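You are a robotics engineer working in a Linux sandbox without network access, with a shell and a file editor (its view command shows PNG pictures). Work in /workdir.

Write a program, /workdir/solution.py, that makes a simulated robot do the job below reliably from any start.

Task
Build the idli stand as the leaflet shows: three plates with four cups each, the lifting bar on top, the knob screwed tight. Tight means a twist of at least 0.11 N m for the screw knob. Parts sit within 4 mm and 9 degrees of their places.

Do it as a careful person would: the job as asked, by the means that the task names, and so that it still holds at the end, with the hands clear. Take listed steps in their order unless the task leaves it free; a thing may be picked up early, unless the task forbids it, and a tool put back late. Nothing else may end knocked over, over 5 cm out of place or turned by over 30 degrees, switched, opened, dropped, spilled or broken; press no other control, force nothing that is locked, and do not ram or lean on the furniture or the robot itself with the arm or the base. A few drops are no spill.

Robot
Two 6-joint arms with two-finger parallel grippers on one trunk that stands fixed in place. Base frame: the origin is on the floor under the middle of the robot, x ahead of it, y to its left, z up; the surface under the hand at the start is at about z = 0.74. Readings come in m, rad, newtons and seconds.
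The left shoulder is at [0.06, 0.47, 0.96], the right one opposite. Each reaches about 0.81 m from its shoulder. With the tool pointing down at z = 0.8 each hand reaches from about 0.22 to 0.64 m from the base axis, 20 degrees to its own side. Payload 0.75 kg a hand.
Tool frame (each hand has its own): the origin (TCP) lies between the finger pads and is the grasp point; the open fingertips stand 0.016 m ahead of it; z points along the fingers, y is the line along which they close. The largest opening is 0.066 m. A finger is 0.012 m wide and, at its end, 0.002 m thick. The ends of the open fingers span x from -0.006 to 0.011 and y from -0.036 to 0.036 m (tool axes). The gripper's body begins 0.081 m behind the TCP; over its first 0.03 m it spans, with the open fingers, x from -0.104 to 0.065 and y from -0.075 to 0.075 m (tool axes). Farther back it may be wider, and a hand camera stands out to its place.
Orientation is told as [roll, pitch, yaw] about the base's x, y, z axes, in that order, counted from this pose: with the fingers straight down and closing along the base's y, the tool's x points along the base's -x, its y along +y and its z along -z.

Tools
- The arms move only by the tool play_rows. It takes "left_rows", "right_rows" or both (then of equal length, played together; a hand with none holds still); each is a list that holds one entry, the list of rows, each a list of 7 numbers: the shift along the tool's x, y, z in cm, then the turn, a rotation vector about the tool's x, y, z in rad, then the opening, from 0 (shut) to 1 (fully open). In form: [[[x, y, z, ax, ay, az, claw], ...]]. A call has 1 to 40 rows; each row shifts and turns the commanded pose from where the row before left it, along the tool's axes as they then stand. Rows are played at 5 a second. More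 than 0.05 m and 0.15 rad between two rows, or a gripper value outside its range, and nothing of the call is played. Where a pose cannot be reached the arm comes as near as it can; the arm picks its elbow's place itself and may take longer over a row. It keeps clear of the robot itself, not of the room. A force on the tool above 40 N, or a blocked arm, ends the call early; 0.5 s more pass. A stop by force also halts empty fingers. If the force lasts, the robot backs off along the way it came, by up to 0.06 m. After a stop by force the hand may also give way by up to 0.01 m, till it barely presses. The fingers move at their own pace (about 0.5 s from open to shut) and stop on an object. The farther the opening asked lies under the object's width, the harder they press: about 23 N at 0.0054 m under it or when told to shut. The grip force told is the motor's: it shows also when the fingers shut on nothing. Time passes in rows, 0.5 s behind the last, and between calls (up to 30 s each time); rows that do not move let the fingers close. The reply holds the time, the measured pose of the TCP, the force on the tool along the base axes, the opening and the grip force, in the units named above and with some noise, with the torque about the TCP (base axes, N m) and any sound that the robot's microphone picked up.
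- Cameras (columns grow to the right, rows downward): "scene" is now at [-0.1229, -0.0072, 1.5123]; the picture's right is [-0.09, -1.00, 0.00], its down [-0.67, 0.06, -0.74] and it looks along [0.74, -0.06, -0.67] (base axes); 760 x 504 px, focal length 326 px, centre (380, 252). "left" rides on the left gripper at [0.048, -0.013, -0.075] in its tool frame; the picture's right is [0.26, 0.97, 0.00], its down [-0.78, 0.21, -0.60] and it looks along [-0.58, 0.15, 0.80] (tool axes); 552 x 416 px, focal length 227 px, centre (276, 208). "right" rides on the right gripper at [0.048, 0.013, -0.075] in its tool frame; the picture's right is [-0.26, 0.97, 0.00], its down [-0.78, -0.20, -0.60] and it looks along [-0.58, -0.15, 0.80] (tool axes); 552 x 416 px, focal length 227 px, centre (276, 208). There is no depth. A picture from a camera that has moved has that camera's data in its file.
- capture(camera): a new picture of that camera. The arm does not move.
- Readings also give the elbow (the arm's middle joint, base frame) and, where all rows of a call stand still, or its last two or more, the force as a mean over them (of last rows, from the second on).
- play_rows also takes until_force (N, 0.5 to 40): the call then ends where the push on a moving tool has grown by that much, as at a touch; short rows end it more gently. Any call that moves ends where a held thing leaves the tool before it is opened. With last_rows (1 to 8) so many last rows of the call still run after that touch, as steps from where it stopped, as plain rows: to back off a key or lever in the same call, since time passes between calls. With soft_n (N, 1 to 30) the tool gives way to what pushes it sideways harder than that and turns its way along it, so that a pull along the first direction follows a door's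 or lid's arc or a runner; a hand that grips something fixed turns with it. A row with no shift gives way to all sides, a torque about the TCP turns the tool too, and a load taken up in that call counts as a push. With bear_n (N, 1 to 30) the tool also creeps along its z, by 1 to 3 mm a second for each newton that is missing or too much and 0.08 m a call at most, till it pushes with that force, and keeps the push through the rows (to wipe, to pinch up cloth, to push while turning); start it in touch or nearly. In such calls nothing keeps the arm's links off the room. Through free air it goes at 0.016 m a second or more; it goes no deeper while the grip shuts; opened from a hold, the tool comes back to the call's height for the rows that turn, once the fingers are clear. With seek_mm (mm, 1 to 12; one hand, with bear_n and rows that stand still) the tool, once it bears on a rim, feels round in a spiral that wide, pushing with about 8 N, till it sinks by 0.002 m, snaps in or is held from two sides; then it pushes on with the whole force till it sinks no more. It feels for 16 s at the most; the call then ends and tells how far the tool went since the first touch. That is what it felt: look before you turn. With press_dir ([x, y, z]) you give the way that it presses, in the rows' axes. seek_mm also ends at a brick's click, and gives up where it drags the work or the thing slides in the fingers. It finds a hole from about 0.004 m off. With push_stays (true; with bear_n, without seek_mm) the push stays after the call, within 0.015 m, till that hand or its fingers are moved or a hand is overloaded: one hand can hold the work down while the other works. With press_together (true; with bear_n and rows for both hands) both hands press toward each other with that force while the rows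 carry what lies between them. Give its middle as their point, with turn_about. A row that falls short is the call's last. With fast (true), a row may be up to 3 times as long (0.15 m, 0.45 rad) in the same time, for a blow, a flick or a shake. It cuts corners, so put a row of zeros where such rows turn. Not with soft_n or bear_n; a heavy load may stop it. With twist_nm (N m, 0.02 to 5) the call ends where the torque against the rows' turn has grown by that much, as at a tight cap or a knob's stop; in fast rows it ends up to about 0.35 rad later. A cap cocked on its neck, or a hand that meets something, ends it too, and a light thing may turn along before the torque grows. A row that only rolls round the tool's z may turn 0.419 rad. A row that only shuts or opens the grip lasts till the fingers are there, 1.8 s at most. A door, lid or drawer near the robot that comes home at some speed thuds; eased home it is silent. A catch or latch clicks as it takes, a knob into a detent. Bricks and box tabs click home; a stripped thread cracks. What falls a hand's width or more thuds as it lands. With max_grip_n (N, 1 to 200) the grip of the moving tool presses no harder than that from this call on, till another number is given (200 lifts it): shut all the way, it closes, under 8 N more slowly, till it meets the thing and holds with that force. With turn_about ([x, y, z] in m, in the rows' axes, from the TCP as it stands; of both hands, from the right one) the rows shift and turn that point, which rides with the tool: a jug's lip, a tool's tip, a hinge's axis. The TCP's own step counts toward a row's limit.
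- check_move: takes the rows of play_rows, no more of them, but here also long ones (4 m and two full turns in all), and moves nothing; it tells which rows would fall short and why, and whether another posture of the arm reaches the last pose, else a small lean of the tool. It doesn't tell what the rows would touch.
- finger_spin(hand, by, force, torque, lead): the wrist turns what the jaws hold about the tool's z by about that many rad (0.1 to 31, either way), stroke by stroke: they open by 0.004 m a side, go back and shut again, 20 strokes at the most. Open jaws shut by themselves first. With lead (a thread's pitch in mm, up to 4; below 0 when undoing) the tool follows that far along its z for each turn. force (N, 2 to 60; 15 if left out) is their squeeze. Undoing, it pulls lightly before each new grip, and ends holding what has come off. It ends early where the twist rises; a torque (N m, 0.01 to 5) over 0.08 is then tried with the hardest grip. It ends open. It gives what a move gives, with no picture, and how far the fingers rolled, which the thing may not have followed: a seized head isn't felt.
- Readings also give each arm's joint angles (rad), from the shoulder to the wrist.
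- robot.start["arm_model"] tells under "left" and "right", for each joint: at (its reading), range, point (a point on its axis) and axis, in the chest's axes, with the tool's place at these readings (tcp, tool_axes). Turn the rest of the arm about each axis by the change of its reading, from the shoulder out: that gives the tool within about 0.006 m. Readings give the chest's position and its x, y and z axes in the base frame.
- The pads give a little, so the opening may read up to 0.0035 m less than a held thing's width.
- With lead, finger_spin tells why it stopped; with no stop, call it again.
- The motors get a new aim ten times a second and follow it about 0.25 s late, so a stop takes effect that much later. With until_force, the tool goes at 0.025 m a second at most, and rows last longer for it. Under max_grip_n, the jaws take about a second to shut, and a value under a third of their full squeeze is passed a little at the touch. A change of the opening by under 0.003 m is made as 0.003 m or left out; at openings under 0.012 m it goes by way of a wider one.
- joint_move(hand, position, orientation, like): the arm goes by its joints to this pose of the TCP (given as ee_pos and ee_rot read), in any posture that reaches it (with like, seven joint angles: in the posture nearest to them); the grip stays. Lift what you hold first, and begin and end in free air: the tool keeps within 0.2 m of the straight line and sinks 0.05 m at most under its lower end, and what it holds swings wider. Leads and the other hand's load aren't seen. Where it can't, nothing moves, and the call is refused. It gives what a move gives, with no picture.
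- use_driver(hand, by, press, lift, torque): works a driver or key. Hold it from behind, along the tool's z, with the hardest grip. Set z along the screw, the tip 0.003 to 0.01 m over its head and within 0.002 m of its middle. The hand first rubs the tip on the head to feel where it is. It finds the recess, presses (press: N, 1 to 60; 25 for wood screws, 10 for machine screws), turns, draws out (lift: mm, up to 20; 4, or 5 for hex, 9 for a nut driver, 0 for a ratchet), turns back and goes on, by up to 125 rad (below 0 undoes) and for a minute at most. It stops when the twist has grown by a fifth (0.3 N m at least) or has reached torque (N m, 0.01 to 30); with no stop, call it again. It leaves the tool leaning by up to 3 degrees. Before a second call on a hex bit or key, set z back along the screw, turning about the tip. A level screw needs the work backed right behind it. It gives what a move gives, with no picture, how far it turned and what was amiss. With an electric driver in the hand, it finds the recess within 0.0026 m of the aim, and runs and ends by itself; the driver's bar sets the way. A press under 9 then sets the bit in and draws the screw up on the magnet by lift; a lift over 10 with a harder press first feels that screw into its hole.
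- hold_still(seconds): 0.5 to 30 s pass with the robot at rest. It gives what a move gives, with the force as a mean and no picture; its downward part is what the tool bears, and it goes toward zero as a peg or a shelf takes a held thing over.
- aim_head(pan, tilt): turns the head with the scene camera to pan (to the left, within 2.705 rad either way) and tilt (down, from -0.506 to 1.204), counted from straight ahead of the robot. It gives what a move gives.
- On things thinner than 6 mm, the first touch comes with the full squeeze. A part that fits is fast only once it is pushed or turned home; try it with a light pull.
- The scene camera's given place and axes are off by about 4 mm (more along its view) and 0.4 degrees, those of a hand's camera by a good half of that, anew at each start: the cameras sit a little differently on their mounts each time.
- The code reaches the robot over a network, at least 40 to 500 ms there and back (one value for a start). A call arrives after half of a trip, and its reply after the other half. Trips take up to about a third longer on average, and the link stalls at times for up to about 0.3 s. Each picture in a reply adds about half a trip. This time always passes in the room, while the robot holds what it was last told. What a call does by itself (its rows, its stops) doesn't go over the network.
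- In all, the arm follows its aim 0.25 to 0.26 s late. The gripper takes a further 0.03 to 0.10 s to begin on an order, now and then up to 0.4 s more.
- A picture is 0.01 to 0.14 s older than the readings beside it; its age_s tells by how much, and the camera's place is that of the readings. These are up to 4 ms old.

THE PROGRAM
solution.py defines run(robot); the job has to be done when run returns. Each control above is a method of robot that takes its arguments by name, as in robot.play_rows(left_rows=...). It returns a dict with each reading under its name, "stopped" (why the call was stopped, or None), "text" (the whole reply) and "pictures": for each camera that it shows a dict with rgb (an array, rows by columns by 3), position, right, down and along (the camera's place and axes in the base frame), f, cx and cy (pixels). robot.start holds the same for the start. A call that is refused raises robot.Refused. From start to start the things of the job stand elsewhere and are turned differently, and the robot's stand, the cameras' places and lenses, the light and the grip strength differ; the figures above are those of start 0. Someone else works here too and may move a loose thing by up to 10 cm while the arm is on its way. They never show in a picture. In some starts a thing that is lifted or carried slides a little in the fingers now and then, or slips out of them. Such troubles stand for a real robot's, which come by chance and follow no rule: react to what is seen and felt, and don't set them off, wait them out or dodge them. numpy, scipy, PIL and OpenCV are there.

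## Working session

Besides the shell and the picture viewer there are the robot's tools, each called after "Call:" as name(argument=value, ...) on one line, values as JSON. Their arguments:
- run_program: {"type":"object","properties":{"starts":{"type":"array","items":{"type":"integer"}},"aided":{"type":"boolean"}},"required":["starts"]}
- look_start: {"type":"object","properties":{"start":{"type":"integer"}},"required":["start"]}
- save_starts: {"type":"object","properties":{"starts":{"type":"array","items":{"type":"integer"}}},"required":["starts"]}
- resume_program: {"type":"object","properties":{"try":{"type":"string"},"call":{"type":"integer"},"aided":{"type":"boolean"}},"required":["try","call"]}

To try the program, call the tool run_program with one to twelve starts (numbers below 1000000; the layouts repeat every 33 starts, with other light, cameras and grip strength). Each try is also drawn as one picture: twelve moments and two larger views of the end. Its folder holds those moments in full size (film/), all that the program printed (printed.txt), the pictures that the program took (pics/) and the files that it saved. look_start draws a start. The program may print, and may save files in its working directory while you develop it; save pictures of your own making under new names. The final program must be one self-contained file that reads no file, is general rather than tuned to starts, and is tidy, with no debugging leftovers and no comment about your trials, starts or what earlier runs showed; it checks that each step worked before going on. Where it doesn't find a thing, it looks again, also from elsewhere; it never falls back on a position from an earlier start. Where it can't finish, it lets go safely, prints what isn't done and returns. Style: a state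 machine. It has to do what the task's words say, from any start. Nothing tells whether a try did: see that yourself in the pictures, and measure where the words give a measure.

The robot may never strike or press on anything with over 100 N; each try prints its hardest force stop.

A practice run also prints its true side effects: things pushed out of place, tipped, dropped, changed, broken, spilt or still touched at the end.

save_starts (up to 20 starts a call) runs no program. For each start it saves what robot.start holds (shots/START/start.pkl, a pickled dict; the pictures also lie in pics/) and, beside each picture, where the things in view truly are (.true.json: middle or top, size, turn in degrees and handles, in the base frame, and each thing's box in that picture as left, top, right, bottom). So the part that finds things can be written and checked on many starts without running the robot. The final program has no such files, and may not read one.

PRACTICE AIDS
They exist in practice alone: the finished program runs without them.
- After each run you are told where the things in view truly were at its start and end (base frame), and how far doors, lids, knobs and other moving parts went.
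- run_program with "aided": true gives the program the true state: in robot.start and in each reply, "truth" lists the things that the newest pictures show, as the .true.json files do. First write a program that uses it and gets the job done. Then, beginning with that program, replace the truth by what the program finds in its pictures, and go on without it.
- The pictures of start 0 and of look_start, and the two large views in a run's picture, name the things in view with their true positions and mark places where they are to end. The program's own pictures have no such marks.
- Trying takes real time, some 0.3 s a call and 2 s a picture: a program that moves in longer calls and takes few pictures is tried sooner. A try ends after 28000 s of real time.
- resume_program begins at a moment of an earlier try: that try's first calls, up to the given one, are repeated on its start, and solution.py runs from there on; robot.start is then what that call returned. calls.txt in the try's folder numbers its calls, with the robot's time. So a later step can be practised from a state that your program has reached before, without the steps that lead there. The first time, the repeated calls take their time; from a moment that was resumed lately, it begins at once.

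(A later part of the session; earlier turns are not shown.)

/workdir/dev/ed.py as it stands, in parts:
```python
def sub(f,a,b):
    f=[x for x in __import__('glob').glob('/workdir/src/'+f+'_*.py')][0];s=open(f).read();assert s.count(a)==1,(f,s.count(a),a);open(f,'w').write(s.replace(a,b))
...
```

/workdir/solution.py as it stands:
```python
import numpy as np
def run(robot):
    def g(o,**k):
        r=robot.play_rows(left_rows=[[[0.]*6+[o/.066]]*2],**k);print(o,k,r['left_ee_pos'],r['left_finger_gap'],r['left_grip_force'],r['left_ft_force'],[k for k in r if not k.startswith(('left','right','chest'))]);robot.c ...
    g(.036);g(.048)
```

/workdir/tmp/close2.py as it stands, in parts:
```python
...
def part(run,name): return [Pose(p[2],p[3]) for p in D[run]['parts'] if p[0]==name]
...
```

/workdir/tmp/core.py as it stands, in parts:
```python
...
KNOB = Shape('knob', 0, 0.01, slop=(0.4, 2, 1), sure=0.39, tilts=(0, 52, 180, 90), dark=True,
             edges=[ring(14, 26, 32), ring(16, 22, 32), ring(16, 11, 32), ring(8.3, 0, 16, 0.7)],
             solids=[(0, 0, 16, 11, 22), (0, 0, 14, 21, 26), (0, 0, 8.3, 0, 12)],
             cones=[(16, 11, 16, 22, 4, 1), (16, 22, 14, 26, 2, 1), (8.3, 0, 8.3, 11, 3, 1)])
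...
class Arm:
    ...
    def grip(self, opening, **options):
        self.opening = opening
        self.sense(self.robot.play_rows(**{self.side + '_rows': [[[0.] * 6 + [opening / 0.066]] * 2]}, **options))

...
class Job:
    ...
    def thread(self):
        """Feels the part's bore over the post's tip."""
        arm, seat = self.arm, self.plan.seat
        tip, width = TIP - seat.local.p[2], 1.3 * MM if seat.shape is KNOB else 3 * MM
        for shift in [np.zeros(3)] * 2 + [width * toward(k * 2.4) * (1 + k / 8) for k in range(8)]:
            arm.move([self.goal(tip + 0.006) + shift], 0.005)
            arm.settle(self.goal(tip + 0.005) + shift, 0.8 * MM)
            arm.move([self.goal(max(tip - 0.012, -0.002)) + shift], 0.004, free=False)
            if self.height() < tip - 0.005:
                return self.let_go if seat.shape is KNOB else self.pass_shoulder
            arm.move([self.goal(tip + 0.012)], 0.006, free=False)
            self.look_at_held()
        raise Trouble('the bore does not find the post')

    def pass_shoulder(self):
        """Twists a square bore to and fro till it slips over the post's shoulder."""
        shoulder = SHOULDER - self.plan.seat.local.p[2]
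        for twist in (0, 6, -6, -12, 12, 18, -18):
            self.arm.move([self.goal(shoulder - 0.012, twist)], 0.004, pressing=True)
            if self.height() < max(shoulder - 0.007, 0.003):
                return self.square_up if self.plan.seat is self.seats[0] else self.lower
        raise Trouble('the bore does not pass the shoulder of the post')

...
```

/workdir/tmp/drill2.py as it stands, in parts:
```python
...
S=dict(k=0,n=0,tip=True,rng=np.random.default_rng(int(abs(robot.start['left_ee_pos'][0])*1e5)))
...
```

```bash
cd /workdir && cat src/f_arm.py
```

```text
# ---------------------------------------------------------------- moving an arm

class Trouble(Exception):
    """A step has not worked out."""


@lru_cache(maxsize=64)
def hand_balls(sign, gap):
    """Balls (x, y, z, radius in tool axes) that stand for the fingers and, after them, the gripper's body."""
    cuts = [(16, -1.5, 7.5, 0, 2), (8, -4, 9, 0.7, 4.5), (-2, -7.5, 11.5, 1.6, 8), (-14, -11.5, 14.5, 2.7, 13),
            (-27, -16, 17.5, 4, 18), (-40, -20, 21, 5, 23), (-52, -25, 27, 6, 26), (-68, -27, 19, 7, 26)]
    tips = [[x, side * (y + gap / 2 / MM), z, 0] for z, *ends in cuts
            for x in np.linspace(*ends[:2], 2 + int(ends[1] - ends[0]) // 12) for y in ends[2:] for side in (1, -1)]
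    body = ([[x, y, -95, 15] for x in (-9, 9) for y in np.linspace(-63, 63, 8)]
            + [[x, y, z, 18] for x in (-89, -70) for y in (-10, 10) for z in (-114, -124)]
            + [[-42, 0, -126, 16], [55, 13 * sign, -85, 14], [35, 10 * sign, -92, 9],
               [0, 0, -125, 30], [0, 0, -160, 32], [0, 0, -200, 38]])
    return MM * np.array(tips + body)


def eased(count):
    """Shares of a way for count rows: it starts gently and ends more gently still."""
    t = np.arange(1, count + 1) / count
    speeds = np.minimum(np.minimum(t * count / 2, 1), ((1 - t) * count / 3.5 + 0.25) ** 2)
    return np.cumsum(speeds) / speeds.sum()


class Arm:
    """Brings a tool to true poses, making up for the joints' errors, sag and friction."""

    STIFFNESS = np.array([43, 265, 227, 10.4, 37, 10.4])
    SIGHT = unit(np.array([-0.24, 0, 0.97]))

    def __init__(self, robot, side, room):
        self.robot, self.side, self.room = robot, side, room
        self.chain = Chain(side)
        self.wrist = Wrist(room.estimate, self.chain, np.delete(robot.start[side + '_joint angles'], 2))
        self.mount = self.told_pose(robot.start).inverse() @ picture_pose(robot.start['pictures'][side])
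        self.camera = Camera(room.estimate, self.mount, spread(1.6, 1.6, 1.6, 0.22, 0.22, 0.22), self.wrist)
        self.command, self.way, self.learnt = self.wrist.q, np.zeros(6), np.zeros((2, 6))
        self.held, self.width, self.opening = None, 0., 0.066
        self.aligned, self.in_step, self.aim = False, False, self.command
        self.home = Pose([0.27, -0.45 * self.chain.sign, 1.08], tool_axes(0, 0))
        self.sense(robot.start)

    # ------------------------------------------------------------ readings

    def told_pose(self, reply):
        return Pose(reply[self.side + '_ee_pos'], Rotation.from_euler('xyz', reply[self.side + '_ee_rot']).as_matrix() @ DOWN)

    def follow(self, q, told):
        """Sets the joint readings to those near q that agree best with the told pose of the tool."""
        weighted = self.chain.jacobian(q).T * np.repeat([1e2, 10], 3)
        self.wrist.q = q + np.linalg.solve(weighted @ self.chain.jacobian(q) + 0.3 * np.eye(6),
                                           weighted @ (told - self.chain.pose(q)))

    def sense(self, reply):
        self.follow(np.delete(reply[self.side + '_joint angles'], 2), self.told_pose(reply))
        self.gap = self.camera.gap = reply[self.side + '_finger_gap']
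        self.force, self.torque = np.array(reply[self.side + '_ft_force']), np.array(reply[self.side + '_wrist_torque'])
        return reply

    def pose(self):
        return self.wrist.pose()

    def picture(self):
        picture = self.robot.capture(camera=self.side)['pictures'][self.side]
        self.follow(self.wrist.q, picture_pose(picture) @ self.mount.inverse())
        self.wrist.age()
        view = View(picture, self.camera)
        if not self.aligned:
            self.align(view)
        return view

    def align(self, view):
        """Gets a first idea of the joints' zero errors by laying all known parts onto a picture."""
        seen = [view.visible(part.shape, part.pose(), self.room.solids(part)) for part in self.room.parts if part.known]
        points, pixels, normals, weights = (np.concatenate([edges[k] for edges in seen]) for k in range(4))
        if len(points) > 60:
            some, span = slice(None, None, 1 + len(points) // 400), self.wrist.span
            slopes = -view.slopes(points[some], view.pose.p) @ self.wrist.slopes(view.pose.p)[:, span]
            doubt = self.room.estimate.covariance[span, span] + np.diag(np.r_[[0] * 10, 6e-3, 6e-3, 0, [0] * 6] ** 2)
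            self.wrist.adjust(view.best_shifts(pixels[some], normals[some], weights[some], slopes, doubt, 4)[0])
            view.pose, self.aligned = self.camera.pose(), True

    # ------------------------------------------------------------ planning

    def posture(self, pose, spare=0.):
        """Joint readings for a true pose, well within the joints' ranges and off the straight arm, or None."""
        q = self.wrist.reading(pose)
        low, high = np.array([-2.2, -1.6, 0.42, -2.7, 0.25, -2.9]), np.array([2.2, 1.18, 2.95, 2.7, 2.1, 2.9])
        return q if q is not None and (q > low + spare).all() and (q < high - spare).all() else None

    def viewpoint(self, point, R, distance):
        """The tool's pose with these axes from which the camera sees a point clear of the fingers."""
        return Pose(point - R @ (distance * self.SIGHT + self.mount.p), R)

    def trace(self, poses, start=None, straight=True):
        """Legs (arrays of joint readings) through the poses, or None where one is out of reach."""
        q, legs = self.wrist.q if start is None else start, []
        for pose in poses:
            here, end = self.wrist.pose(q), self.posture(pose)
            if end is None:
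                return None
            twist = pose - here
            shares = np.linspace(0, 1, 3 + int(np.linalg.norm(twist[:3]) / 0.012 + np.abs(end - q).max() / 0.1))
            between = [self.wrist.reading(here.moved(s * twist)) if straight else q + s * (end - q) for s in shares[1:-1]]
            if any(step is None for step in between):
                return None
            leg = np.array([q, *between, end])
            if np.abs(np.diff(leg, axis=0)).max() > 0.35 or leg[:, 4].min() < min(0.2, q[4]) or leg[:, 2].min() < min(0.36, q[2]):
                return None
            legs.append(leg)
            q = end
        return legs

    def room_at(self, q, solids, gap, load=()):
        """The least distance of arm, fingers and the load's balls from the solids, the room and the robot."""
        tool, joints, _ = self.chain.links(q + self.wrist.slack(q))
        balls = np.concatenate([hand_balls(self.chain.sign, round(gap, 3)), np.reshape(load, (-1, 4))])
        points = np.r_[(tool + self.wrist.errors[10:13]).outer(balls[:, :3]), np.linspace(joints[2], joints[3], 8)]
        radii = np.r_[balls[:, 3], [0.036] * 8]
        x, y, z = points.T
        ground = np.full(len(points), TABLE)
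        for low, high in self.room.mats:
            ground[((points[:, :2] > low - 0.006) & (points[:, :2] < high + 0.006)).all(1)] = MAT
        platform = np.hypot(np.maximum(x - 0.195, 0), np.maximum(z - 0.848, 0))
        turret = np.maximum(np.hypot(x - 0.06, np.abs(y) - 0.47) - 0.08, z - 1.02)
        leaflet = np.maximum(self.room.back + 0.055 + 0.2 * (z - TABLE) - x, np.abs(y - self.room.gap_middle()) - 0.22)
        distances = np.minimum.reduce([z - ground - 0.008 * (radii > 0), y + 0.6, platform, turret, leaflet]) - radii
        reach = np.linalg.norm(solids[:, None, :3] - points[::6], axis=2).min(1) - np.hypot(solids[:, 6], solids[:, 7])
        near = solids[reach < 0.1]
        return min(distances.min(), (clearance(points, near) - radii).min()) if len(near) else distances.min()

    def load_balls(self, shape, local):
        """Balls in tool axes along the rims of a part that is held at the local pose."""
        rims = [ring(r, z, 6 + int(r / 0.004), 0, x, y)[:, :3] for x, y, r, *ends in shape.solids for z in ends]
        points = local.outer(np.concatenate(rims))
        return np.c_[points, np.zeros(len(points))]

    def is_clear(self, legs, margin):
        """Tells whether a way keeps the margin, or near its ends at least the room that there is."""
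        path, solids = np.concatenate(legs), self.room.solids(self.held)
        load = self.load_balls(self.held.shape, self.held.local) if self.held else ()
        places = np.array([self.chain.pose(q).p for q in path])
        needed = np.full(len(path), margin)
        for end in (0, -1):
            there = self.room_at(path[end], solids, self.gap, load) - 1.5 * MM
            needed = np.minimum(needed, there + 0.12 * np.linalg.norm(places - places[end], axis=1))
        order = np.argsort(np.arange(len(path)) % 4, kind='stable')
        return all(self.room_at(path[k], solids, self.gap, load) > needed[k] for k in order)

    def detours(self, goal):
        """Lists of poses by way of which the goal may be reached, the likeliest first."""
        here, random = self.pose(), np.random.default_rng(0)
        yield []
        for height in (0, 0.83, 0.87, 0.92, 0.98, 1.03):
            level = max(height, here.p[2], goal.p[2])
            yield [pose + (level - pose.p[2]) * UP for pose in (here, goal) if level > pose.p[2] + 0.01]
        for attempt in range(400):
            vias = []
            for pose, share in ((here, 0.3), (goal, 0.7)):
                place = pose.p + random.choice([0, share]) * (goal.p + here.p - 2 * pose.p) / 2
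                place = place + random.normal(0, 0.015 + attempt / 5000, 3)
                place[2] = max(here.p[2], goal.p[2]) + random.uniform(-0.02, 0.04 + attempt / 2000)
                vias.append(Pose(place, rz(random.normal(0, 0.1 + attempt / 300)) @ pose.R))
            middle = vias[0].moved((vias[1] - vias[0]) / 2)
            middle = Pose(middle.p + random.normal(0, 0.05, 3) * [1, 1, 0], rz(random.uniform(-np.pi, np.pi)) @ goal.R)
            yield vias if attempt % 2 else [vias[0], middle, vias[1]]

    def route(self, goal):
        for vias in self.detours(goal):
            legs = self.trace([*vias, goal], straight=self.held is not None)
            if legs and self.is_clear(legs, 0.018):
                return legs
        return None

    # ------------------------------------------------------------ moving

    def lag(self, q):
        """Command minus reading for each joint: while it turns backward, and while it turns forward."""
        own = self.chain.torques(q, 0)
        shoulder, roll = own[1] - 6, -20 * own[3]
        table = [[-4, -36 - 3.8 * shoulder, -17, roll - 3, -4, -4], [3, -2 - 1.3 * shoulder, 1, roll + 3, 5, 4]]
        return 1e-3 * np.array(table) - (self.chain.torques(q, self.wrist.load) - own) / self.STIFFNESS + self.learnt

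    def timed(self, leg, step):
        """The readings to aim at, row by row, for a leg that is to be run at step (m) a row."""
        places = np.array([self.chain.pose(q).p for q in leg])
        rows = np.maximum(np.linalg.norm(np.diff(places, axis=0), axis=1) / step,
                          np.abs(np.diff(leg, axis=0)).max(1) / min(0.1, 6 * step))
        marks = np.r_[0, np.cumsum(rows + 1e-9)]
        return np.array([np.interp(eased(3 + int(marks[-1] + 0.5)) * marks[-1], marks, joint) for joint in leg.T]).T

    def rows(self, aims):
        """Rows for play_rows that bring the joints to these readings, and the command and way after each."""
        way, last, pose, rows, states = self.way, self.wrist.q, self.chain.pose(self.command), [], []
        for q in aims:
            way, last = np.clip(way + (q - last) / 0.0008, -1, 1), q
            backward, forward = self.lag(q)
            command = q + backward + (forward - backward) * (way + 1) / 2
            goal = self.chain.pose(command)
            twist = goal - pose
            count = 1 + int(max(np.linalg.norm(twist[:3]) / 0.048, np.linalg.norm(twist[3:]) / 0.145))
            for _ in range(count):
                step = both(pose.R.T) @ twist / count
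                rows.append([*(100 * step[:3]).tolist(), *step[3:].tolist(), self.opening / 0.066])
                states.append((command, way))
                pose = pose.moved(twist / count)
        return rows, states

    def play(self, legs, step, free):
        """Runs the legs.  In free air the arm's lag is learnt on the way."""
        rows, states = self.rows(np.concatenate([self.timed(leg, step) for leg in legs]))
        for first in range(0, len(rows), 40):
            reply = self.sense(self.robot.play_rows(**{self.side + '_rows': [rows[first:first + 40]]}))
            self.command, self.way = states[min(first + 40, len(rows)) - 1]
            if reply['stopped'] or any('out of reach' in key for key in reply):
                self.lose_step()
                raise Trouble(f'the {self.side} arm was stopped on its way')
        backward, forward = self.lag(self.wrist.q)
        self.aim, lag = legs[-1][-1], self.command - self.wrist.q
        if free:
            miss = np.clip(lag - np.where(self.way > 0, forward, backward), -0.01, 0.01) * (np.abs(self.way) > 0.99)
            self.learnt += (0.3 if step > 0.012 else 0.7) * miss * [self.way < 0, self.way > 0]
            backward, forward = self.lag(self.wrist.q)
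        self.way = np.clip(2 * (lag - backward) / np.maximum(forward - backward, 0.002) - 1, -1, 1)

    def move(self, poses, step=0.012, free=True, pressing=False):
        """Goes straight through the poses; when pressing, from where it last aimed and not from where it is."""
        legs = self.trace(poses, self.aim if pressing else None)
        if legs is None:
            raise Trouble(f'the {self.side} arm cannot reach')
        self.play(legs, step, free and not pressing)

    def reach(self, goal):
        """Goes through free air to a pose; tells whether there was a way."""
        if not self.in_step:
            self.jump(self.wrist.q + self.lag(self.wrist.q).mean(0))
        legs = self.route(goal)
        if legs:
            self.play(legs, 0.022 if self.held else 0.035, True)
        return bool(legs)

    def travel(self, *goals):
        """Goes to the first of the poses to which there is a way, and tells its number."""
        for number, goal in enumerate(goals):
            if self.reach(goal):
                return number
        raise Trouble(f'the {self.side} arm finds no free way')

    def settle(self, goal, within):
        """Corrects the tool's pose in free air till it is within a distance of the goal, which grows with each try."""
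        for limit in within * np.array([1, 1.2, 1.4, 1.7, 2, 2.4]):
            miss = goal - self.pose()
            if np.linalg.norm(miss[:3] * [1, 1, 0.5]) < limit and np.linalg.norm(miss[3:]) < limit / 0.1:
                return
            self.move([goal], 0.004)

    def withdraw(self):
        """Takes the tool a little way from whatever it may touch."""
        here, solids = self.pose(), self.room.solids(self.held)
        ways = [0.018 * UP - 0.05 * here.axis, 0.05 * UP, 0.03 * unit(self.chain.shoulder - here.p) + 0.02 * UP]
        ways = [legs for legs in (self.trace([here + way]) for way in ways[self.held is not None:]) if legs]
        if ways:
            self.play(max(ways, key=lambda legs: sum(min(self.room_at(q, solids, self.gap), 0.01) for q in legs[0][1:5])), 0.008, False)

    def sink(self):
        """Goes straight down till the tool or its load touches something; a touch felt in free air is friction."""
        row = [*(-0.6 * self.pose().R[2]).tolist(), 0, 0, 0, self.opening / 0.066]
        solids, load = self.room.solids(self.held), self.load_balls(self.held.shape, self.held.local)
        for force in (6, 8, 10, 12, 15):
            self.sense(self.robot.play_rows(**{self.side + '_rows': [[row] * 40]}, until_force=force))
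            self.lose_step()
            if self.room_at(self.wrist.q, solids, self.gap, load) < 0.01:
                return

    def park(self):
        if np.linalg.norm(self.pose().p - self.home.p) > 0.05:
            self.travel(self.home)

    def roll(self, angle, step, **options):
        """Turns the tool about its own axis; tells whether the turn was stopped."""
        count = 1 + int(abs(angle) / step)
        rows = [[0.] * 5 + [angle / count, self.opening / 0.066]] * count
        reply = self.sense(self.robot.play_rows(**{self.side + '_rows': [rows]}, **options))
        self.command = self.command + self.chain.sign * angle * np.eye(6)[5]
        self.way[5] = self.chain.sign * np.sign(angle)
        if reply['stopped']:
            self.lose_step()
        return reply['stopped']

    def lose_step(self):
        """Notes that the robot has set the command by itself, to about where the tool is."""
        self.command, self.way, self.in_step = self.wrist.q, np.zeros(6), False

    def jump(self, q):
        """Goes by the joints, in free air, to a known command."""
        pose = self.chain.pose(q)
        self.sense(self.robot.joint_move(hand=self.side, position=pose.p.tolist(), like=np.insert(q, 2, 0).tolist(),
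                                         orientation=Rotation.from_matrix(pose.R @ DOWN).as_euler('xyz').tolist()))
        self.command, self.way, self.in_step = q, np.zeros(6), True

    # ------------------------------------------------------------ the fingers

    def grip(self, opening, **options):
        self.opening = opening
        self.sense(self.robot.play_rows(**{self.side + '_rows': [[[0.] * 6 + [opening / 0.066]] * 2]}, **options))

    def play_in_fingers(self, amount):
        """Covariance of a held part's pose; the pads leave it free to slide along them and to swing."""
        axes = both(self.pose().R)
        return amount ** 2 * axes @ spread(1.5, 0.4, 1.5, 1, 3, 1) @ axes.T

    def take(self, part, pose):
        """Notes that the fingers have closed on a part, which is now near this pose."""
        self.held, self.wrist.load, self.width = part, part.shape.mass, self.gap
        part.reset(pose, self.play_in_fingers(1.2), self.wrist)

    def holds(self):
        return self.held is not None and self.gap > 0.6 * self.width

    def drop(self):
        """Notes that the held part is no longer held."""
        part, pose = self.held, self.held.pose()
        self.held, self.wrist.load = None, 0.
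        part.reset(pose, spread(2, 2, 2, 4, 4, 4))
        part.last_place = part.middle()

    def tool_for(self, pose):
        """The tool's pose that brings the held part to this pose."""
        return pose @ self.held.local.inverse()
```

```bash
cd /workdir && cat src/g_plan.py; cat tmp/drill2.py; cat dev/harness.py dev/stub.py
```

```text
# ---------------------------------------------------------------- choosing grips and places

class Grip:
    """How a kind of part is held.

    Its axis, at a height, comes to a point between the pads (tool axes, all in mm).  The tool's headings, leans
    and rolls count from the part's own axes.  Odd holds (lean, roll, and how much lower on the part)
    serve only to bring a part to a better place.
    """

    def __init__(self, height, pad, width, wide, narrow, force, headings, leans, odd=()):
        self.width, self.wide, self.narrow, self.force = width * MM, wide * MM, narrow * MM, force
        self.point, self.pad, self.close = height * MM * UP, np.array(pad) * MM, self.width + 0.01
        self.holds = [(self.hold(heading, lean), 0.12 * rank) for heading in headings for rank, lean in enumerate(leans)]
        self.odd_holds = [(self.hold(0, lean, roll) + -lower * MM * UP, 1 + abs(roll) / 6) for lean, roll, lower in odd]

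    def hold(self, heading, lean, roll=0):
        """The tool's pose in the part's axes."""
        R = rx(roll * DEG) @ tool_axes(heading * DEG, lean * DEG)
        return Pose(self.point - R @ self.pad, R)


OVER = [(sign * lean, 0, 4.5 * (lean > 100)) for lean in (65, 80, 95, 110, 123, 129, 135, 142, 160) for sign in (1, -1)]
ROLLED = [(lean, sign * roll, 0) for roll in range(6, 40, 6) for sign in (1, -1) for lean in (20, 35, 0, -20)]
GRIPS = {STAND: Grip(65, (3, 0, 2), 10, 56, 56, 30, (0,), (57, 62)),
         PLATE: Grip(38, (3, 0, 7), 22, 56, 46, 30, range(0, 90, 10), (55, 50)),
         CUP: Grip(26.5, (3, 0, 12.5), 49, 66, 59, 18, (0,), (40, 32, 48, 24, 55, 15, -30, -20, -40, 5, -8, -48), OVER),
         BAR: Grip(8.5, (3, 0, 12.5), 23.4, 50, 40, 20, (0, -8, 8), (35, 25, 45, 15, 52, 0, -20, -35), ROLLED),
         KNOB: Grip(17, (0, 0, 10), 32, 58, 48, 18, (0,), (30, 20, 40, 10, 50, 0, -15, -30, -45), OVER)}
EDGEWISE = Grip(6.5, (3, 0, 13.5), 13, 36, 20, 20, (), (), [(lean, roll, 0) for lean in (0, 20, -20, 35) for roll in (90, -90)])
SEAT_LIMITS = {PLATE: (3.5, 3.5, 4, 20), CUP: (3.5, 2.8, 7, 1), BAR: (3.5, 4, 12, 20), KNOB: (7, 11, 28, 1)}
TIP, SHOULDER = 202 * MM, 183 * MM
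NO_WAY = -np.inf


def grip_for(part):
    """The grip for a part as it lies now: a bar on its side is taken by its faces."""
    return EDGEWISE if part.shape is BAR and part.pose().tilt > 60 * DEG else GRIPS[part.shape]


def twins(shape, pose):
    """The poses in which a part looks the same as in this one."""
    return [Pose(pose.p, pose.R @ rz(angle)) for angle in np.arange(0, 6.2, shape.period or 15 * DEG)]


def backed(tool):
    """The pose from which the fingers come to a grip, and to which they leave it."""
    return tool + (0.018 * UP - 0.05 * tool.axis)


def strain(q):
    """How awkward a posture is: near the straight arm, near the straight wrist, or much twisted."""
    return 2.5 * max(0.8 - q[2], 0) + 3 * max(0.55 - q[4], 0) + 0.12 * (q[3] ** 2 + 0.5 * q[5] ** 2)


def merit(arm, tool, gap, rise, solids, least):
    """How well the open fingers get to and from this pose, and how well they rise from it."""
    raised = [tool + height * UP for height in np.linspace(0.007, rise, 2 + int(rise / 0.05))]
    postures = []
    for pose in (tool, *raised, tool + (backed(tool).p - tool.p) / 2, backed(tool)):
        postures.append(arm.posture(pose, 0.04))
        if postures[-1] is None or np.abs(postures[-1] - postures[0]).max() > 1.3:
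            return NO_WAY
    rooms = []
    for q in postures:
        rooms.append(arm.room_at(q, solids, gap))
        if rooms[-1] < least:
            return NO_WAY
    return min(*rooms[1:], 9 * MM) / (4 * MM) + min(rooms[0], 0) / MM - max(map(strain, postures))


class Seat:
    """A place on the stand, or in the plate of another seat, and the part that sits there."""

    def __init__(self, room, shape, step, place, under=None):
        self.room, self.shape, self.step, self.under, self.part = room, shape, step, under, None
        self.local = Pose(MM * np.array(place))
        self.rise = 0.045 if under else TIP + 0.012 - self.local.p[2]

    def carrier(self):
        return self.under.part if self.under else self.room.stand

    def pose(self):
        return self.carrier().pose() @ self.local

    def goals(self):
        """The poses, in the carrier's axes, in which a part sits right."""
        return twins(STAND if self.shape is BAR else self.shape, self.local)

    def miss(self, part):
        """How far (m) aside, how far in height, and by what tilt a part is from sitting here."""
        pose = self.pose().inverse() @ part.pose()
        return np.linalg.norm(pose.p[:2]), pose.p[2], pose.tilt

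    def suits(self, part):
        askew = abs(wrap(part.pose().yaw - self.pose().yaw, np.pi / 2)) if self.shape.period else 0
        return (np.abs([*self.miss(part), askew]) < SEAT_LIMITS[self.shape] * np.array([MM, MM, DEG, DEG])).all()

    def fill(self, part):
        """Notes that the part sits here.  One on the post is known to be in line with it."""
        self.part, part.joined, self.room.stand.joined = part, True, True
        if self.under:
            part.reset(self.pose(), SNUG, self.carrier())
        else:
            place = self.pose().p if self.shape is not KNOB else np.r_[self.pose().p[:2], part.pose().p[2]]
            part.reset(Pose(place, rz(part.pose().yaw)), spread(0.3, 0.3, 0.6, 0.3, 0.3, 1), self.room.stand)

    def vacate(self):
        """Notes that the part does not sit here after all, and has to be looked for."""
        self.part.reset(self.part.pose(), LOOSE)
        self.part.known = self.part.joined = False
        self.part = None


def leaflet(room):
    """The seats in the leaflet's order."""
    seats = []
    for tier in range(3):
        plate = Seat(room, PLATE, 2 + 2 * tier, (0, 0, 26 + 50 * tier))
        seats += [plate] + [Seat(room, CUP, 3 + 2 * tier, hole - 14.5 * UP, plate) for hole in HOLES]
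    return seats + [Seat(room, BAR, 8, (0, 0, 176)), Seat(room, KNOB, 9, (0, 0, 194))]


@dataclass(eq=False)
class Plan:
    """Which arm takes which part with which hold and opening, and where to: onto a seat or to one of the goals."""

    arm: Arm
    part: Part
    grip: Grip
    hold: Pose
    tool: Pose
    opening: float
    goals: list
    seat: Seat
    worth: float
    goal: Pose = None
    tries: int = 0

    @property
    def release(self):
        """The opening with which the part is let go."""
        return min(self.opening, self.grip.narrow)


def lift_of(shape):
    return 0.07 if shape is PLATE else 0.055


def rated(arm, part, tools, gap, rise, least=1 * MM):
    """Worth, posture and number of those of the tool's poses that will do."""
    solids = arm.room.solids(part)
    worths = [merit(arm, tool, gap, rise, solids, least) for tool in tools]
    return [(worth, arm.posture(tools[k]), k) for k, worth in enumerate(worths) if worth > NO_WAY]


def swing(a, b):
    """The cost of going from one posture to another with a part in the hand."""
    return 0.25 * np.abs(a - b)[3:].sum()


def shunned(part, tool):
    """The cost of a grip that is like those which have failed on this part."""
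    return sum(2 * np.exp(-(np.linalg.norm((tool - failed)[3:]) / 0.4) ** 2) for failed in part.failed_grips)


def best_plan(arm, part, holds, opening, goals, rise, seat=None, least=1 * MM):
    """The best plan that brings a part to one of the goals, with at least some room for the fingers, or None."""
    best, grip = None, grip_for(part)
    for hold, cost in sorted(holds, key=lambda item: item[1]):
        if best and best.worth > 3.6 - cost:
            break
        tools = [twin @ hold for twin in twins(part.shape, part.pose())]
        picks = rated(arm, part, tools, opening, lift_of(part.shape), least)
        places = rated(arm, part, [goal @ hold for goal in goals], min(opening, grip.narrow), rise) if picks else []
        for (first, a, k), (second, b, _) in product(picks, places):
            worth = first + second - cost - swing(a, b) - shunned(part, tools[k])
            if not best or worth > best.worth:
                best = Plan(arm, part, grip, hold, tools[k], opening, goals, seat, worth)
    return best


def slide_plan(arm, stand, spot, plates):
    """The best plan that draws the stand straight to a spot by its post's flats, above the plates, or None."""
    best, grip, solids = None, GRIPS[STAND], arm.room.solids(stand)
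    holds = [(hold + max(0.05 * plates - 0.015, 0) * UP, cost) for hold, cost in grip.holds]
    for (hold, cost), askew in product(holds, (0, 12, -12, 22, -22)):
        tools = [twin @ Pose(R=rz(askew * DEG)) @ hold for twin in twins(STAND, stand.pose())]
        ends = [twin @ Pose(R=rz(turned * DEG)) @ hold for twin in twins(STAND, spot) for turned in (0, 7, -7)]
        for (first, a, k), (second, b, end) in product(rated(arm, stand, tools, grip.wide, 0.008),
                                                       rated(arm, stand, ends, grip.narrow, 0.008)):
            worth = first + second - cost - swing(a, b) - abs(askew) / 12 - 0.4 * (end % 3 > 0)
            legs = (not best or worth > best.worth) and arm.trace([ends[end]], a)
            if legs and min(arm.room_at(q, solids, grip.width) for q in legs[0]) > 0.006:
                best = Plan(arm, stand, grip, hold, tools[k], grip.wide, [ends[end]], None, worth)
    return best


def can_screw(arm, place, spare):
    """Tells whether the arm's tool gets upright over the knob of a stand at this place, with some way to spare."""
    heading = bearing(place - arm.chain.shoulder)
    return arm.posture(Pose(place + spare * toward(heading) + 0.226 * UP, tool_axes(heading, 0))) is not None


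def work_spots(room, arm):
    """Poses for the stand between the mats, best first, from which the arm reaches all over it."""
    def room_on(way):
        return np.minimum(clearance(way + 0.01 * UP, solids) - 0.075, [-room.inside_mat(p) - 0.07 for p in way])

    start, solids, shoulder, spots = room.stand.pose().p, room.solids(*room.built()), arm.chain.shoulder, []
    for x, y in product(np.arange(max(room.front - 0.01, 0.3), 0.5, 0.005), np.arange(-0.2, 0.1, 0.005)):
        spot = np.array([x, y, TABLE])
        reach, inset = np.linalg.norm((spot - shoulder)[:2]), x - room.front
        if 0.45 < reach < 0.56 and can_screw(arm, spot, 0.011):
            rooms = room_on(np.linspace(start, spot, 8))
            if rooms[-1] > 0.004 and rooms.min() > min(rooms[0] - 0.001, 0.002):
                worth = (min(rooms[-1], 0.03) + min(rooms.min(), 0.01) + min(2 * inset - 0.032, 0.4 * inset, 0.024)
                         + 0.3 * min(x, 0.35) - 1.2 * max(reach - 0.535, 0.48 - reach, 0))
                spots.append((worth, Pose(spot, rz(bearing(spot - shoulder)))))
    return [pose for _, pose in sorted(spots, key=lambda item: -item[0])]


def free_spots(room, part, shoulder, reach):
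    """Flat places clear of all other things, nearest to a distance from a shoulder first."""
    solids, radius = room.solids(part), part.shape.radius
    spots = [room.surface(np.array([x, y])) for x in np.arange(room.front + radius, 0.62, 0.025) for y in np.arange(-0.42, 0.42, 0.025)]
    spots = [spot for spot in spots if not -radius - 0.005 < room.inside_mat(spot) < min(radius + 0.005, 0.04)
             and clearance(spot[None] + 0.012 * UP, solids)[0] > max(radius + 0.015, 0.055)
             and np.linalg.norm(spot - room.stand.pose().p) > max(radius + 0.1, 0.155)]
    return sorted(spots, key=lambda spot: abs(np.linalg.norm((spot - shoulder)[:2]) - reach) + 0.2 * np.linalg.norm(spot - part.pose().p))


def laid(part, spots, R=np.eye(3)):
    """Poses in which a part rests at one of the spots, with these axes turned any way about the upright."""
    flips = (0,) if part.shape.period or R[2, 2] > 0.99 else (0, np.pi)
    return [part.shape.resting(spot, rz(k * np.pi / 6) @ R @ rz(flip)) for spot in spots for k in range(12) for flip in flips]


def aside_plan(arms, part, least):
    """A plan that lays a part down well within the first arm's reach, as nearly upright as can be done, or None.

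    A round part that is upside down is let go on its side, from where it rolls onto its flank.  A bar that lies
    on its side is let go half turned back, from where it falls flat.
    """
    grip, spots = grip_for(part), free_spots(arms[0].room, part, arms[0].chain.shoulder, 0.42)
    spots = [spot for spot in spots if part.pose().tilt > 8 * DEG or np.linalg.norm(spot - part.pose().p) > 0.04][:12:4]
    tipped = [part.pose().R] if part.shape.period else [ry(tilt * DEG) for tilt in (part.shape.tilts[1], 80)]
    attitudes = [rx(45 * DEG)] if grip is EDGEWISE else [np.eye(3), *tipped]
    for R, arm, opening, spot in product(attitudes, arms, (grip.wide, grip.close), spots):
        goals = laid(part, [spot], R)
        plan = best_plan(arm, part, grip.holds + grip.odd_holds, opening, goals, lift_of(part.shape), least=least)
        if plan:
            return plan
    return None
# dev drill: drop the knob tipped, then seat it on the bare post; again and again
import harness,builtins
S=dict(k=0,n=0,tip=True,rng=np.random.default_rng(int(abs(robot.start['left_ee_pos'][0])*1e5)))
def due(s):
    seat=s.seats[-1]
    if seat.part:
        print('seated after',robot.n-S['n'],'calls');S['k']+=1;S['tip']=True
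        if S['k']>=4: raise harness.End('drill done')
        p=seat.part;seat.part=None;p.joined=False;s.stand.joined=False;p.reset(p.pose(),C.LOOSE/16)
    return [seat]
C.Job.due=due
olds=C.Seat.suits
C.Seat.suits=lambda seat,p: not S['tip'] and olds(seat,p)
oldcarry=C.Job.carry
def carry(s):
    if not s.plan.seat or not S['tip']: return oldcarry(s)
    s.look_at_held();a=s.arm;p=a.held;g=S['rng']
    spots=C.free_spots(s.room,p,s.left.chain.shoulder,.42);spots=[x for x in spots if x[1]>.1 and x[0]>s.room.front+.07][:25] or spots
    h=g.uniform(.01,.04);t=g.uniform(25,100);goals=[x+h*C.UP for x in C.laid(p,[spots[g.integers(len(spots))]],C.ry(t*C.DEG))]
    o=C.rated(a,p,[a.tool_for(x) for x in goals],.05,.008);g.shuffle(o)
    if o: a.travel(*[a.tool_for(goals[k]) for _,_,k in o[:3]])
    s.look();a.grip(a.gap+.006);a.grip(0);S['tip']=False;S['n']=robot.n
    print('  drop',robot.n,'tilt',round(t));s.troubles-=1
    raise C.Trouble('')
carry.__name__='carry';C.Job.carry=carry
C.print=lambda *a: None if a[0]=='carry: ' else builtins.print(robot.n,a[0][:60])
"""dev harness: logs, tape (without rgb), job snapshots. solution.py stub: from harness import make; run=make(core_module, resume_state)"""
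import pickle,time,sys,os,io,glob,traceback,importlib.util,numpy as np,cv2
np.set_printoptions(precision=3,suppress=True,linewidth=200)
def module(path):
    sp=importlib.util.spec_from_file_location('core',path);m=importlib.util.module_from_spec(sp);sys.modules['core']=m;sp.loader.exec_module(m);return m
def strip(r):
    if isinstance(r,str): return r
    r=dict(r);r['pictures']={c:{k:v for k,v in p.items() if k!='rgb'} for c,p in r.get('pictures',{}).items()};return r
LIMIT=dict(calls=950,secs=4200,troubles=16)
class Rec:
    def __init__(s,robot,n=0): s.n0=n;s.t0=time.time();s._r=robot;s.Refused=robot.Refused;s.start=robot.start;s.n=n;s.clock=0;s.truth=robot.start.get('truth');s.f=open('tape.pkl','wb');pickle.dump((n,'start',{},strip(robot.start)),s.f);s.last=robot.start
    def __getattr__(s,name):
        def call(**k):
            s.n+=1
            if s.n-s.n0>LIMIT['calls'] or time.time()-s.t0>LIMIT['secs']: raise End('watchdog')
            try: r=getattr(s._r,name)(**k)
            except s.Refused as e: pickle.dump((s.n,name,k,str(e)),s.f);s.f.flush();raise
            pickle.dump((s.n,name,k,strip(r)),s.f);s.f.flush();s.truth=r.get('truth') or s.truth;s.clock=r.get('clock',s.clock)
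            if name!='capture': s.last=r
            return r
        return call
def stream(path):
    with open(path,'rb') as f:
        while True:
            try: yield pickle.load(f)
            except EOFError: return
def rundir(run): return sorted(glob.glob(f'/workdir/runs/{run}*'),key=len)[0] if not run.startswith('/') else run
def tape(run):
    """{n:(name,args,reply)}; reply pictures get 'file'"""
    d=rundir(run);T={};files=sorted((f for f in glob.glob(d+'/pics/*.png')),key=lambda f:int(os.path.basename(f).split('_')[0]))
    T={n:(name,k,r) for n,name,k,r in stream(d+'/tape.pkl')};caps=[n for n in T if T[n][0]=='capture'];first=min(T)
    for c,p in T[first][2]['pictures'].items(): p['file']=d+f'/pics/000_{c}.png'
    files=[f for f in files if not os.path.basename(f).startswith('000_')]
    for n,f in zip(caps[::-1],files[::-1]): T[n][2]['pictures'][T[n][1]['camera']]['file']=f
    return T
def loaded(r):
    r=dict(r);r['pictures']={c:dict(p,rgb=cv2.imread(p['file'])[:,:,::-1].copy()) for c,p in r['pictures'].items() if 'file' in p and os.path.exists(p['file'])};return r
class End(BaseException): pass
class Play:
    class Refused(Exception): pass
    def __init__(s,run,n=None,stop=10**9): s.T=tape(run);s.n=min(s.T) if n is None else n;s.start=loaded(s.T[min(s.T)][2]);s.truth=s.start.get('truth');s.clock=0;s.stop=stop;s.last=s.start
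    def __getattr__(s,name):
        def call(**k):
            s.n+=1
            if s.n not in s.T or s.T[s.n][0]!=name or s.n>s.stop: raise End(f'{s.n} wanted {name}')
            r=s.T[s.n][2]
            if isinstance(r,str): raise s.Refused(r)
            s.truth=r.get('truth') or s.truth;s.clock=r.get('clock',s.clock)
            if name!='capture': s.last=r
            return loaded(r)
        return call
def dump(C,job,path):
    class P(pickle.Pickler):
        def persistent_id(s,o):
            if isinstance(o,C.Shape): return o.name
            if o is job.robot: return 'robot'
            if isinstance(o,C.View) or type(o).__name__=='generator': return 'none'
    with open(path,'wb') as f: P(f).dump(job)
def restore(C,robot,path):
    class U(pickle.Unpickler):
        def persistent_load(s,i): return robot if i=='robot' else None if i=='none' else getattr(C,i.upper())
    return U(open(path,'rb')).load()
STATES='begin survey examine search choose fetch slide carry thread lower set_down verify tighten inspect recover finish find_stand square_up stroke pull_tight lay_down let_go pass_shoulder size_up'.split()
def instrument(C,robot,out,save=True):
    def log(*a): print(f'{robot.n:4d} {robot.clock:6.0f}',*a,file=out,flush=True)
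    C.log=log;looks=open('looks.pkl','wb') if save else None
    def pid(job,p): return p.shape.name[0].upper()+str(job.room.parts.index(p))
    def wrap(name):
        old=getattr(C.Job,name)
        def f(s):
            if save and name in('choose','tighten','carry'): dump(C,s,f'state_{robot.n}.pkl')
            t=time.process_time()
            try: r=old(s)
            except Exception as e: log(name,'RAISED',repr(e));raise
            a=s.arm;extra=''
            if name=='choose' and getattr(r,'__name__','')=='fetch':
                p=s.plan;extra=f'{pid(s,p.part)} at {p.part.pose().p} tilt {p.part.pose().tilt/C.DEG:.0f} {p.arm.side} lean {np.degrees(np.arccos(-p.hold.R[2,2])):.0f} worth {p.worth:.1f} seat {s.seats.index(p.seat) if p.seat else None}'
            if name=='verify': d,h,an=s.plan.seat.miss(s.plan.part);extra=f'miss {d*1e3:.1f} {h*1e3:.1f}mm {an/C.DEG:.1f}deg'
            if name in('stroke','pull_tight','inspect'): extra=f'knob z {s.room.knob.local.p[2]*1e3:.1f} stand {s.stand.pose().p} {s.stand.pose().yaw/C.DEG:.1f} tight {s.tight}'
            if name in('fetch','carry','thread','slide'): extra=f'gap {a.gap*1e3:.1f} F {a.force}'
            if name=='slide': extra+=f' stand {s.stand.pose().p} {s.stand.pose().yaw/C.DEG:.1f}'
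            log(name,'->',getattr(r,'__name__',None),f'cpu {time.process_time()-t:.1f}',extra);return r
        f.__name__=name;setattr(C.Job,name,f)
    for n in STATES:
        if hasattr(C.Job,n): wrap(n)
    oldloc=C.View.locate;Q={}
    def locate(v,shape,pose,*a,**k): r=oldloc(v,shape,pose,*a,**k);Q['fit']=(r,pose);return r
    C.View.locate=locate;oldcheck=C.Room.check
    def check(room,view,part,*a,**k):
        Q.pop('fit',None);r=oldcheck(room,view,part,*a,**k)
        if 'fit' in Q: f,p0=Q['fit'];Q.setdefault('all',[]).append((part,r,f.quality,f.share,np.linalg.norm(f.pose.p-p0.p)))
        return r
    C.Room.check=check;oldlook=C.Job.look
    def look(s,*a,**k):
        Q['all']=[];r=oldlook(s,*a,**k)
        log('   look',s.arm.side[0],' '.join(f"{pid(s,p) if ok else pid(s,p).lower()+'?'}:{q*100:.0f}"+(f'/{d*1e3:.1f}' if d>.0012 else '') for p,ok,q,sh,d in Q['all']))
        if save: pickle.dump(dict(n=robot.n,side=s.arm.side,cam=(s.view.pose.p,s.view.pose.R),tool=(s.arm.pose().p,s.arm.pose().R),gap=s.arm.gap,parts=[(p.shape.name,p.known,p in r,p.pose().p,p.pose().R) for p in s.room.parts],truth=robot.truth),looks);looks.flush()
        return r
    C.Job.look=look;oldplay=C.Arm.play
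    def play(a,legs,step,free,*x,**k):
        r=oldplay(a,legs,step,free,*x,**k);m=a.pose()-a.wrist.pose(legs[-1][-1]);log('      move',a.side[0],step,'miss',np.round(m[:3]*1e3,1),np.round(m[3:]/C.DEG,1),'F',a.force);return r
    C.Arm.play=play;oldroll=C.Arm.roll
    def roll(a,angle,step,**k):
        r=oldroll(a,angle,step,**k)
        if a.opening==0: log('      roll',f'{angle:.2f} q5 {a.wrist.q[5]:.3f} T',a.torque,'F',a.force,'gap',a.gap,r and 'STOP')
        return r
    C.Arm.roll=roll
def make(path,resume=None,state='choose',patch=None):
    def run(robot):
        C=module(path);n=int(resume.split('_')[-1][:-4]) if resume else 0
        r=Rec(robot,n);instrument(C,r,open('log.txt','w'))
        if patch: exec(open(patch).read(),dict(C=C,robot=r,np=np))
        job=restore(C,r,resume) if resume else C.Job(r)
        if resume: C.Job.begin=getattr(C.Job,state)
        C.MOST_TROUBLES=job.troubles+LIMIT['troubles']
        try: job.run()
        except End as e: print('END',e)
        dump(C,job,'state_end.pkl');print('seated',sum(bool(s.part) for s in job.seats),'tight',job.tight,'troubles',job.troubles,'real',round(time.time()-r.t0),'cpu',round(time.process_time()))
    return run
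def replay(run,n=None,state='choose',stop=10**9,path=None,out=sys.stdout,before=None):
    import lib
    if not path: lib.load()
    C=module(path or '/workdir/tmp/core.py');r=Play(run,n,stop);instrument(C,r,out,False)
    job=restore(C,r,rundir(run)+f'/state_{n}.pkl') if n else C.Job(r)
    if n: C.Job.begin=getattr(C.Job,state)
    if before: before(C,job)
    try: job.run()
    except End as e: print('end',e)
    return C,job
"""python dev/stub.py [state_file [state [patch]]] : freezes src into tmp/v/core_N.py and writes the dev stub"""
import sys,glob,os;sys.path[:0]=['/workdir/dev'];import lib
lib.load();os.makedirs('/workdir/tmp/v',exist_ok=True);p=f"/workdir/tmp/v/core_{len(glob.glob('/workdir/tmp/v/core_*.py'))}.py";open(p,'w').write(lib.source())
a=[None if x=='-' else x for x in sys.argv[1:]]
if a and a[0]: a[0]=os.path.abspath(a[0])
open('/workdir/solution.py','w').write(f"import sys\nsys.path[:0]=['/workdir/dev']\nfrom harness import make\nrun=make({p!r},*{a!r})\n");print(p)
```

```bash
cd /workdir && cat solution.py; ls runs | tail -20; cat runs/032_start60/printed.txt | head -30; cat dev/build.py; cat dev/ed.py
```

```text
import numpy as np
def run(robot):
    def g(o,**k):
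        r=robot.play_rows(left_rows=[[[0.]*6+[o/.066]]*2],**k);print(o,k,r['left_ee_pos'],r['left_finger_gap'],r['left_grip_force'],r['left_ft_force'],[k for k in r if not k.startswith(('left','right','chest'))]);robot.capture(camera='left')
    g(.036);g(.048)
027_start52
027_start54
027_start55
027_start56
028_start57
028_start58
028_start59
028_start60
028_start61
028_start62
028_start63
028_start64
028_start66
028_start67
028_start68
028_start69
029_start60
030_start60
031_start60
032_start60
0.036 {} [0.3798, -0.0124, 0.9583] 0.0353 0.2 [0.6, -1.3, 1.9] ['stopped', 'text', 'clock', 'head pan, tilt', 'truth', 'pictures']
0.048 {} [0.3801, -0.0121, 0.9578] 0.0476 0.2 [1.0, -0.1, 1.0] ['stopped', 'text', 'clock', 'head pan, tilt', 'truth', 'pictures']
"""writes the self-contained solution.py and lists names used only once"""
import sys,re,collections,ast;sys.path[:0]=['/workdir/dev'];import lib
s=lib.source();open('/workdir/solution.py','w').write(s);t=ast.parse(s)
c=collections.Counter(re.findall(r'[A-Za-z_]\w*',s));D=set()
for n in ast.walk(t):
    if isinstance(n,(ast.FunctionDef,ast.ClassDef)): D.add(n.name)
    if isinstance(n,ast.Name) and isinstance(n.ctx,ast.Store): D.add(n.id)
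    if isinstance(n,ast.Attribute) and isinstance(n.ctx,ast.Store): D.add(n.attr)
    if isinstance(n,ast.arg): D.add(n.arg)
    if isinstance(n,ast.alias): D.add(n.asname or n.name)
print('once:',[d for d in D if c[d]<2],'lines',s.count('\n'),'longest',max(map(len,s.split('\n'))),'over 130:',sum(len(l)>130 for l in s.split('\n')))
def sub(f,a,b):
    f=[x for x in __import__('glob').glob('/workdir/src/'+f+'_*.py')][0];s=open(f).read();assert s.count(a)==1,(f,s.count(a),a);open(f,'w').write(s.replace(a,b))
def block(f,start,end,new):
    """replaces from the text start up to (not including) the text end (None: end of file)"""
    f=[x for x in __import__('glob').glob('/workdir/src/'+f+'_*.py')][0];s=open(f).read();assert s.count(start)==1,(f,s.count(start),start);i=s.index(start);j=s.index(end,i+1) if end else len(s);open(f,'w').write(s[:i]+new+s[j:])
```

```bash
cd /workdir && python - <<'E'
import sys;sys.path[:0]=['dev']
from ed import *
sub('h',"return self.let_go if seat.shape is KNOB else self.pass_shoulder","return self.ease_off if seat.shape is KNOB else self.pass_shoulder")
sub('h','''    def pass_shoulder(self):''','''    def ease_off(self):
        """Slackens the grip bit by bit, so that a cocked knob slides onto the thread and does not spring off the post."""
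        arm = self.arm
        for force in (6, 2):
            arm.grip(0, max_grip_n=force)
        for play in (0.0035, 0.0075):
            arm.grip(arm.width + play)
        return self.let_go

    def pass_shoulder(self):''')
s=open('dev/harness.py').read().replace("pass_shoulder size_up'","pass_shoulder size_up ease_off'");open('dev/harness.py','w').write(s)
s=open('tmp/drill2.py').read()
s=s.replace("S['k']>=4","S['k']>=7").replace("h=g.uniform(.01,.04);t=g.uniform(25,100)","h=.002;t=0").replace("print('  drop',robot.n,'tilt',round(t));","")
s=s.replace("print('seated after',robot.n-S['n'],'calls')","builtins.print('ok',robot.n-S['n'],round(seat.part.local.p[2]*1e3),end='; ')")
open('tmp/drill3.py','w').write(s)
E
python dev/stub.py - choose /workdir/tmp/drill3.py; cat solution.py; cat runs/027_start52/printed.txt | head -20; cat tmp/kn.py | head -30
```

```text
/workdir/tmp/v/core_17.py
import sys
sys.path[:0]=['/workdir/dev']
from harness import make
run=make('/workdir/tmp/v/core_17.py',*[None, 'choose', '/workdir/tmp/drill3.py'])
  drop 86 tilt 92
seated after 25 calls
  drop 121 tilt 43
seated after 81 calls
  drop 213 tilt 89
seated after 46 calls
  drop 268 tilt 92
324 fetch: the left arm was stopped on its way
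seated after 84 calls
END drill done
seated 1 tight False troubles 1 real 885 cpu 122
import sys;sys.path[:0]=['/workdir/dev'];from lib import *;load();from core import *;import harness as H
for run in sys.argv[1:]:
    last=None
    for d in H.stream(H.rundir(run)+'/looks.pkl'):
        n,k,s,p,R=d['parts'][5]
        P=Pose(p,R);key=(np.round(p,3).tolist(),round(P.tilt/DEG))
        if k and key!=last and s: print(d['n'],d['side'],s,key,'dist',round(np.linalg.norm(p-d['cam'][0]),3))
        last=key
```

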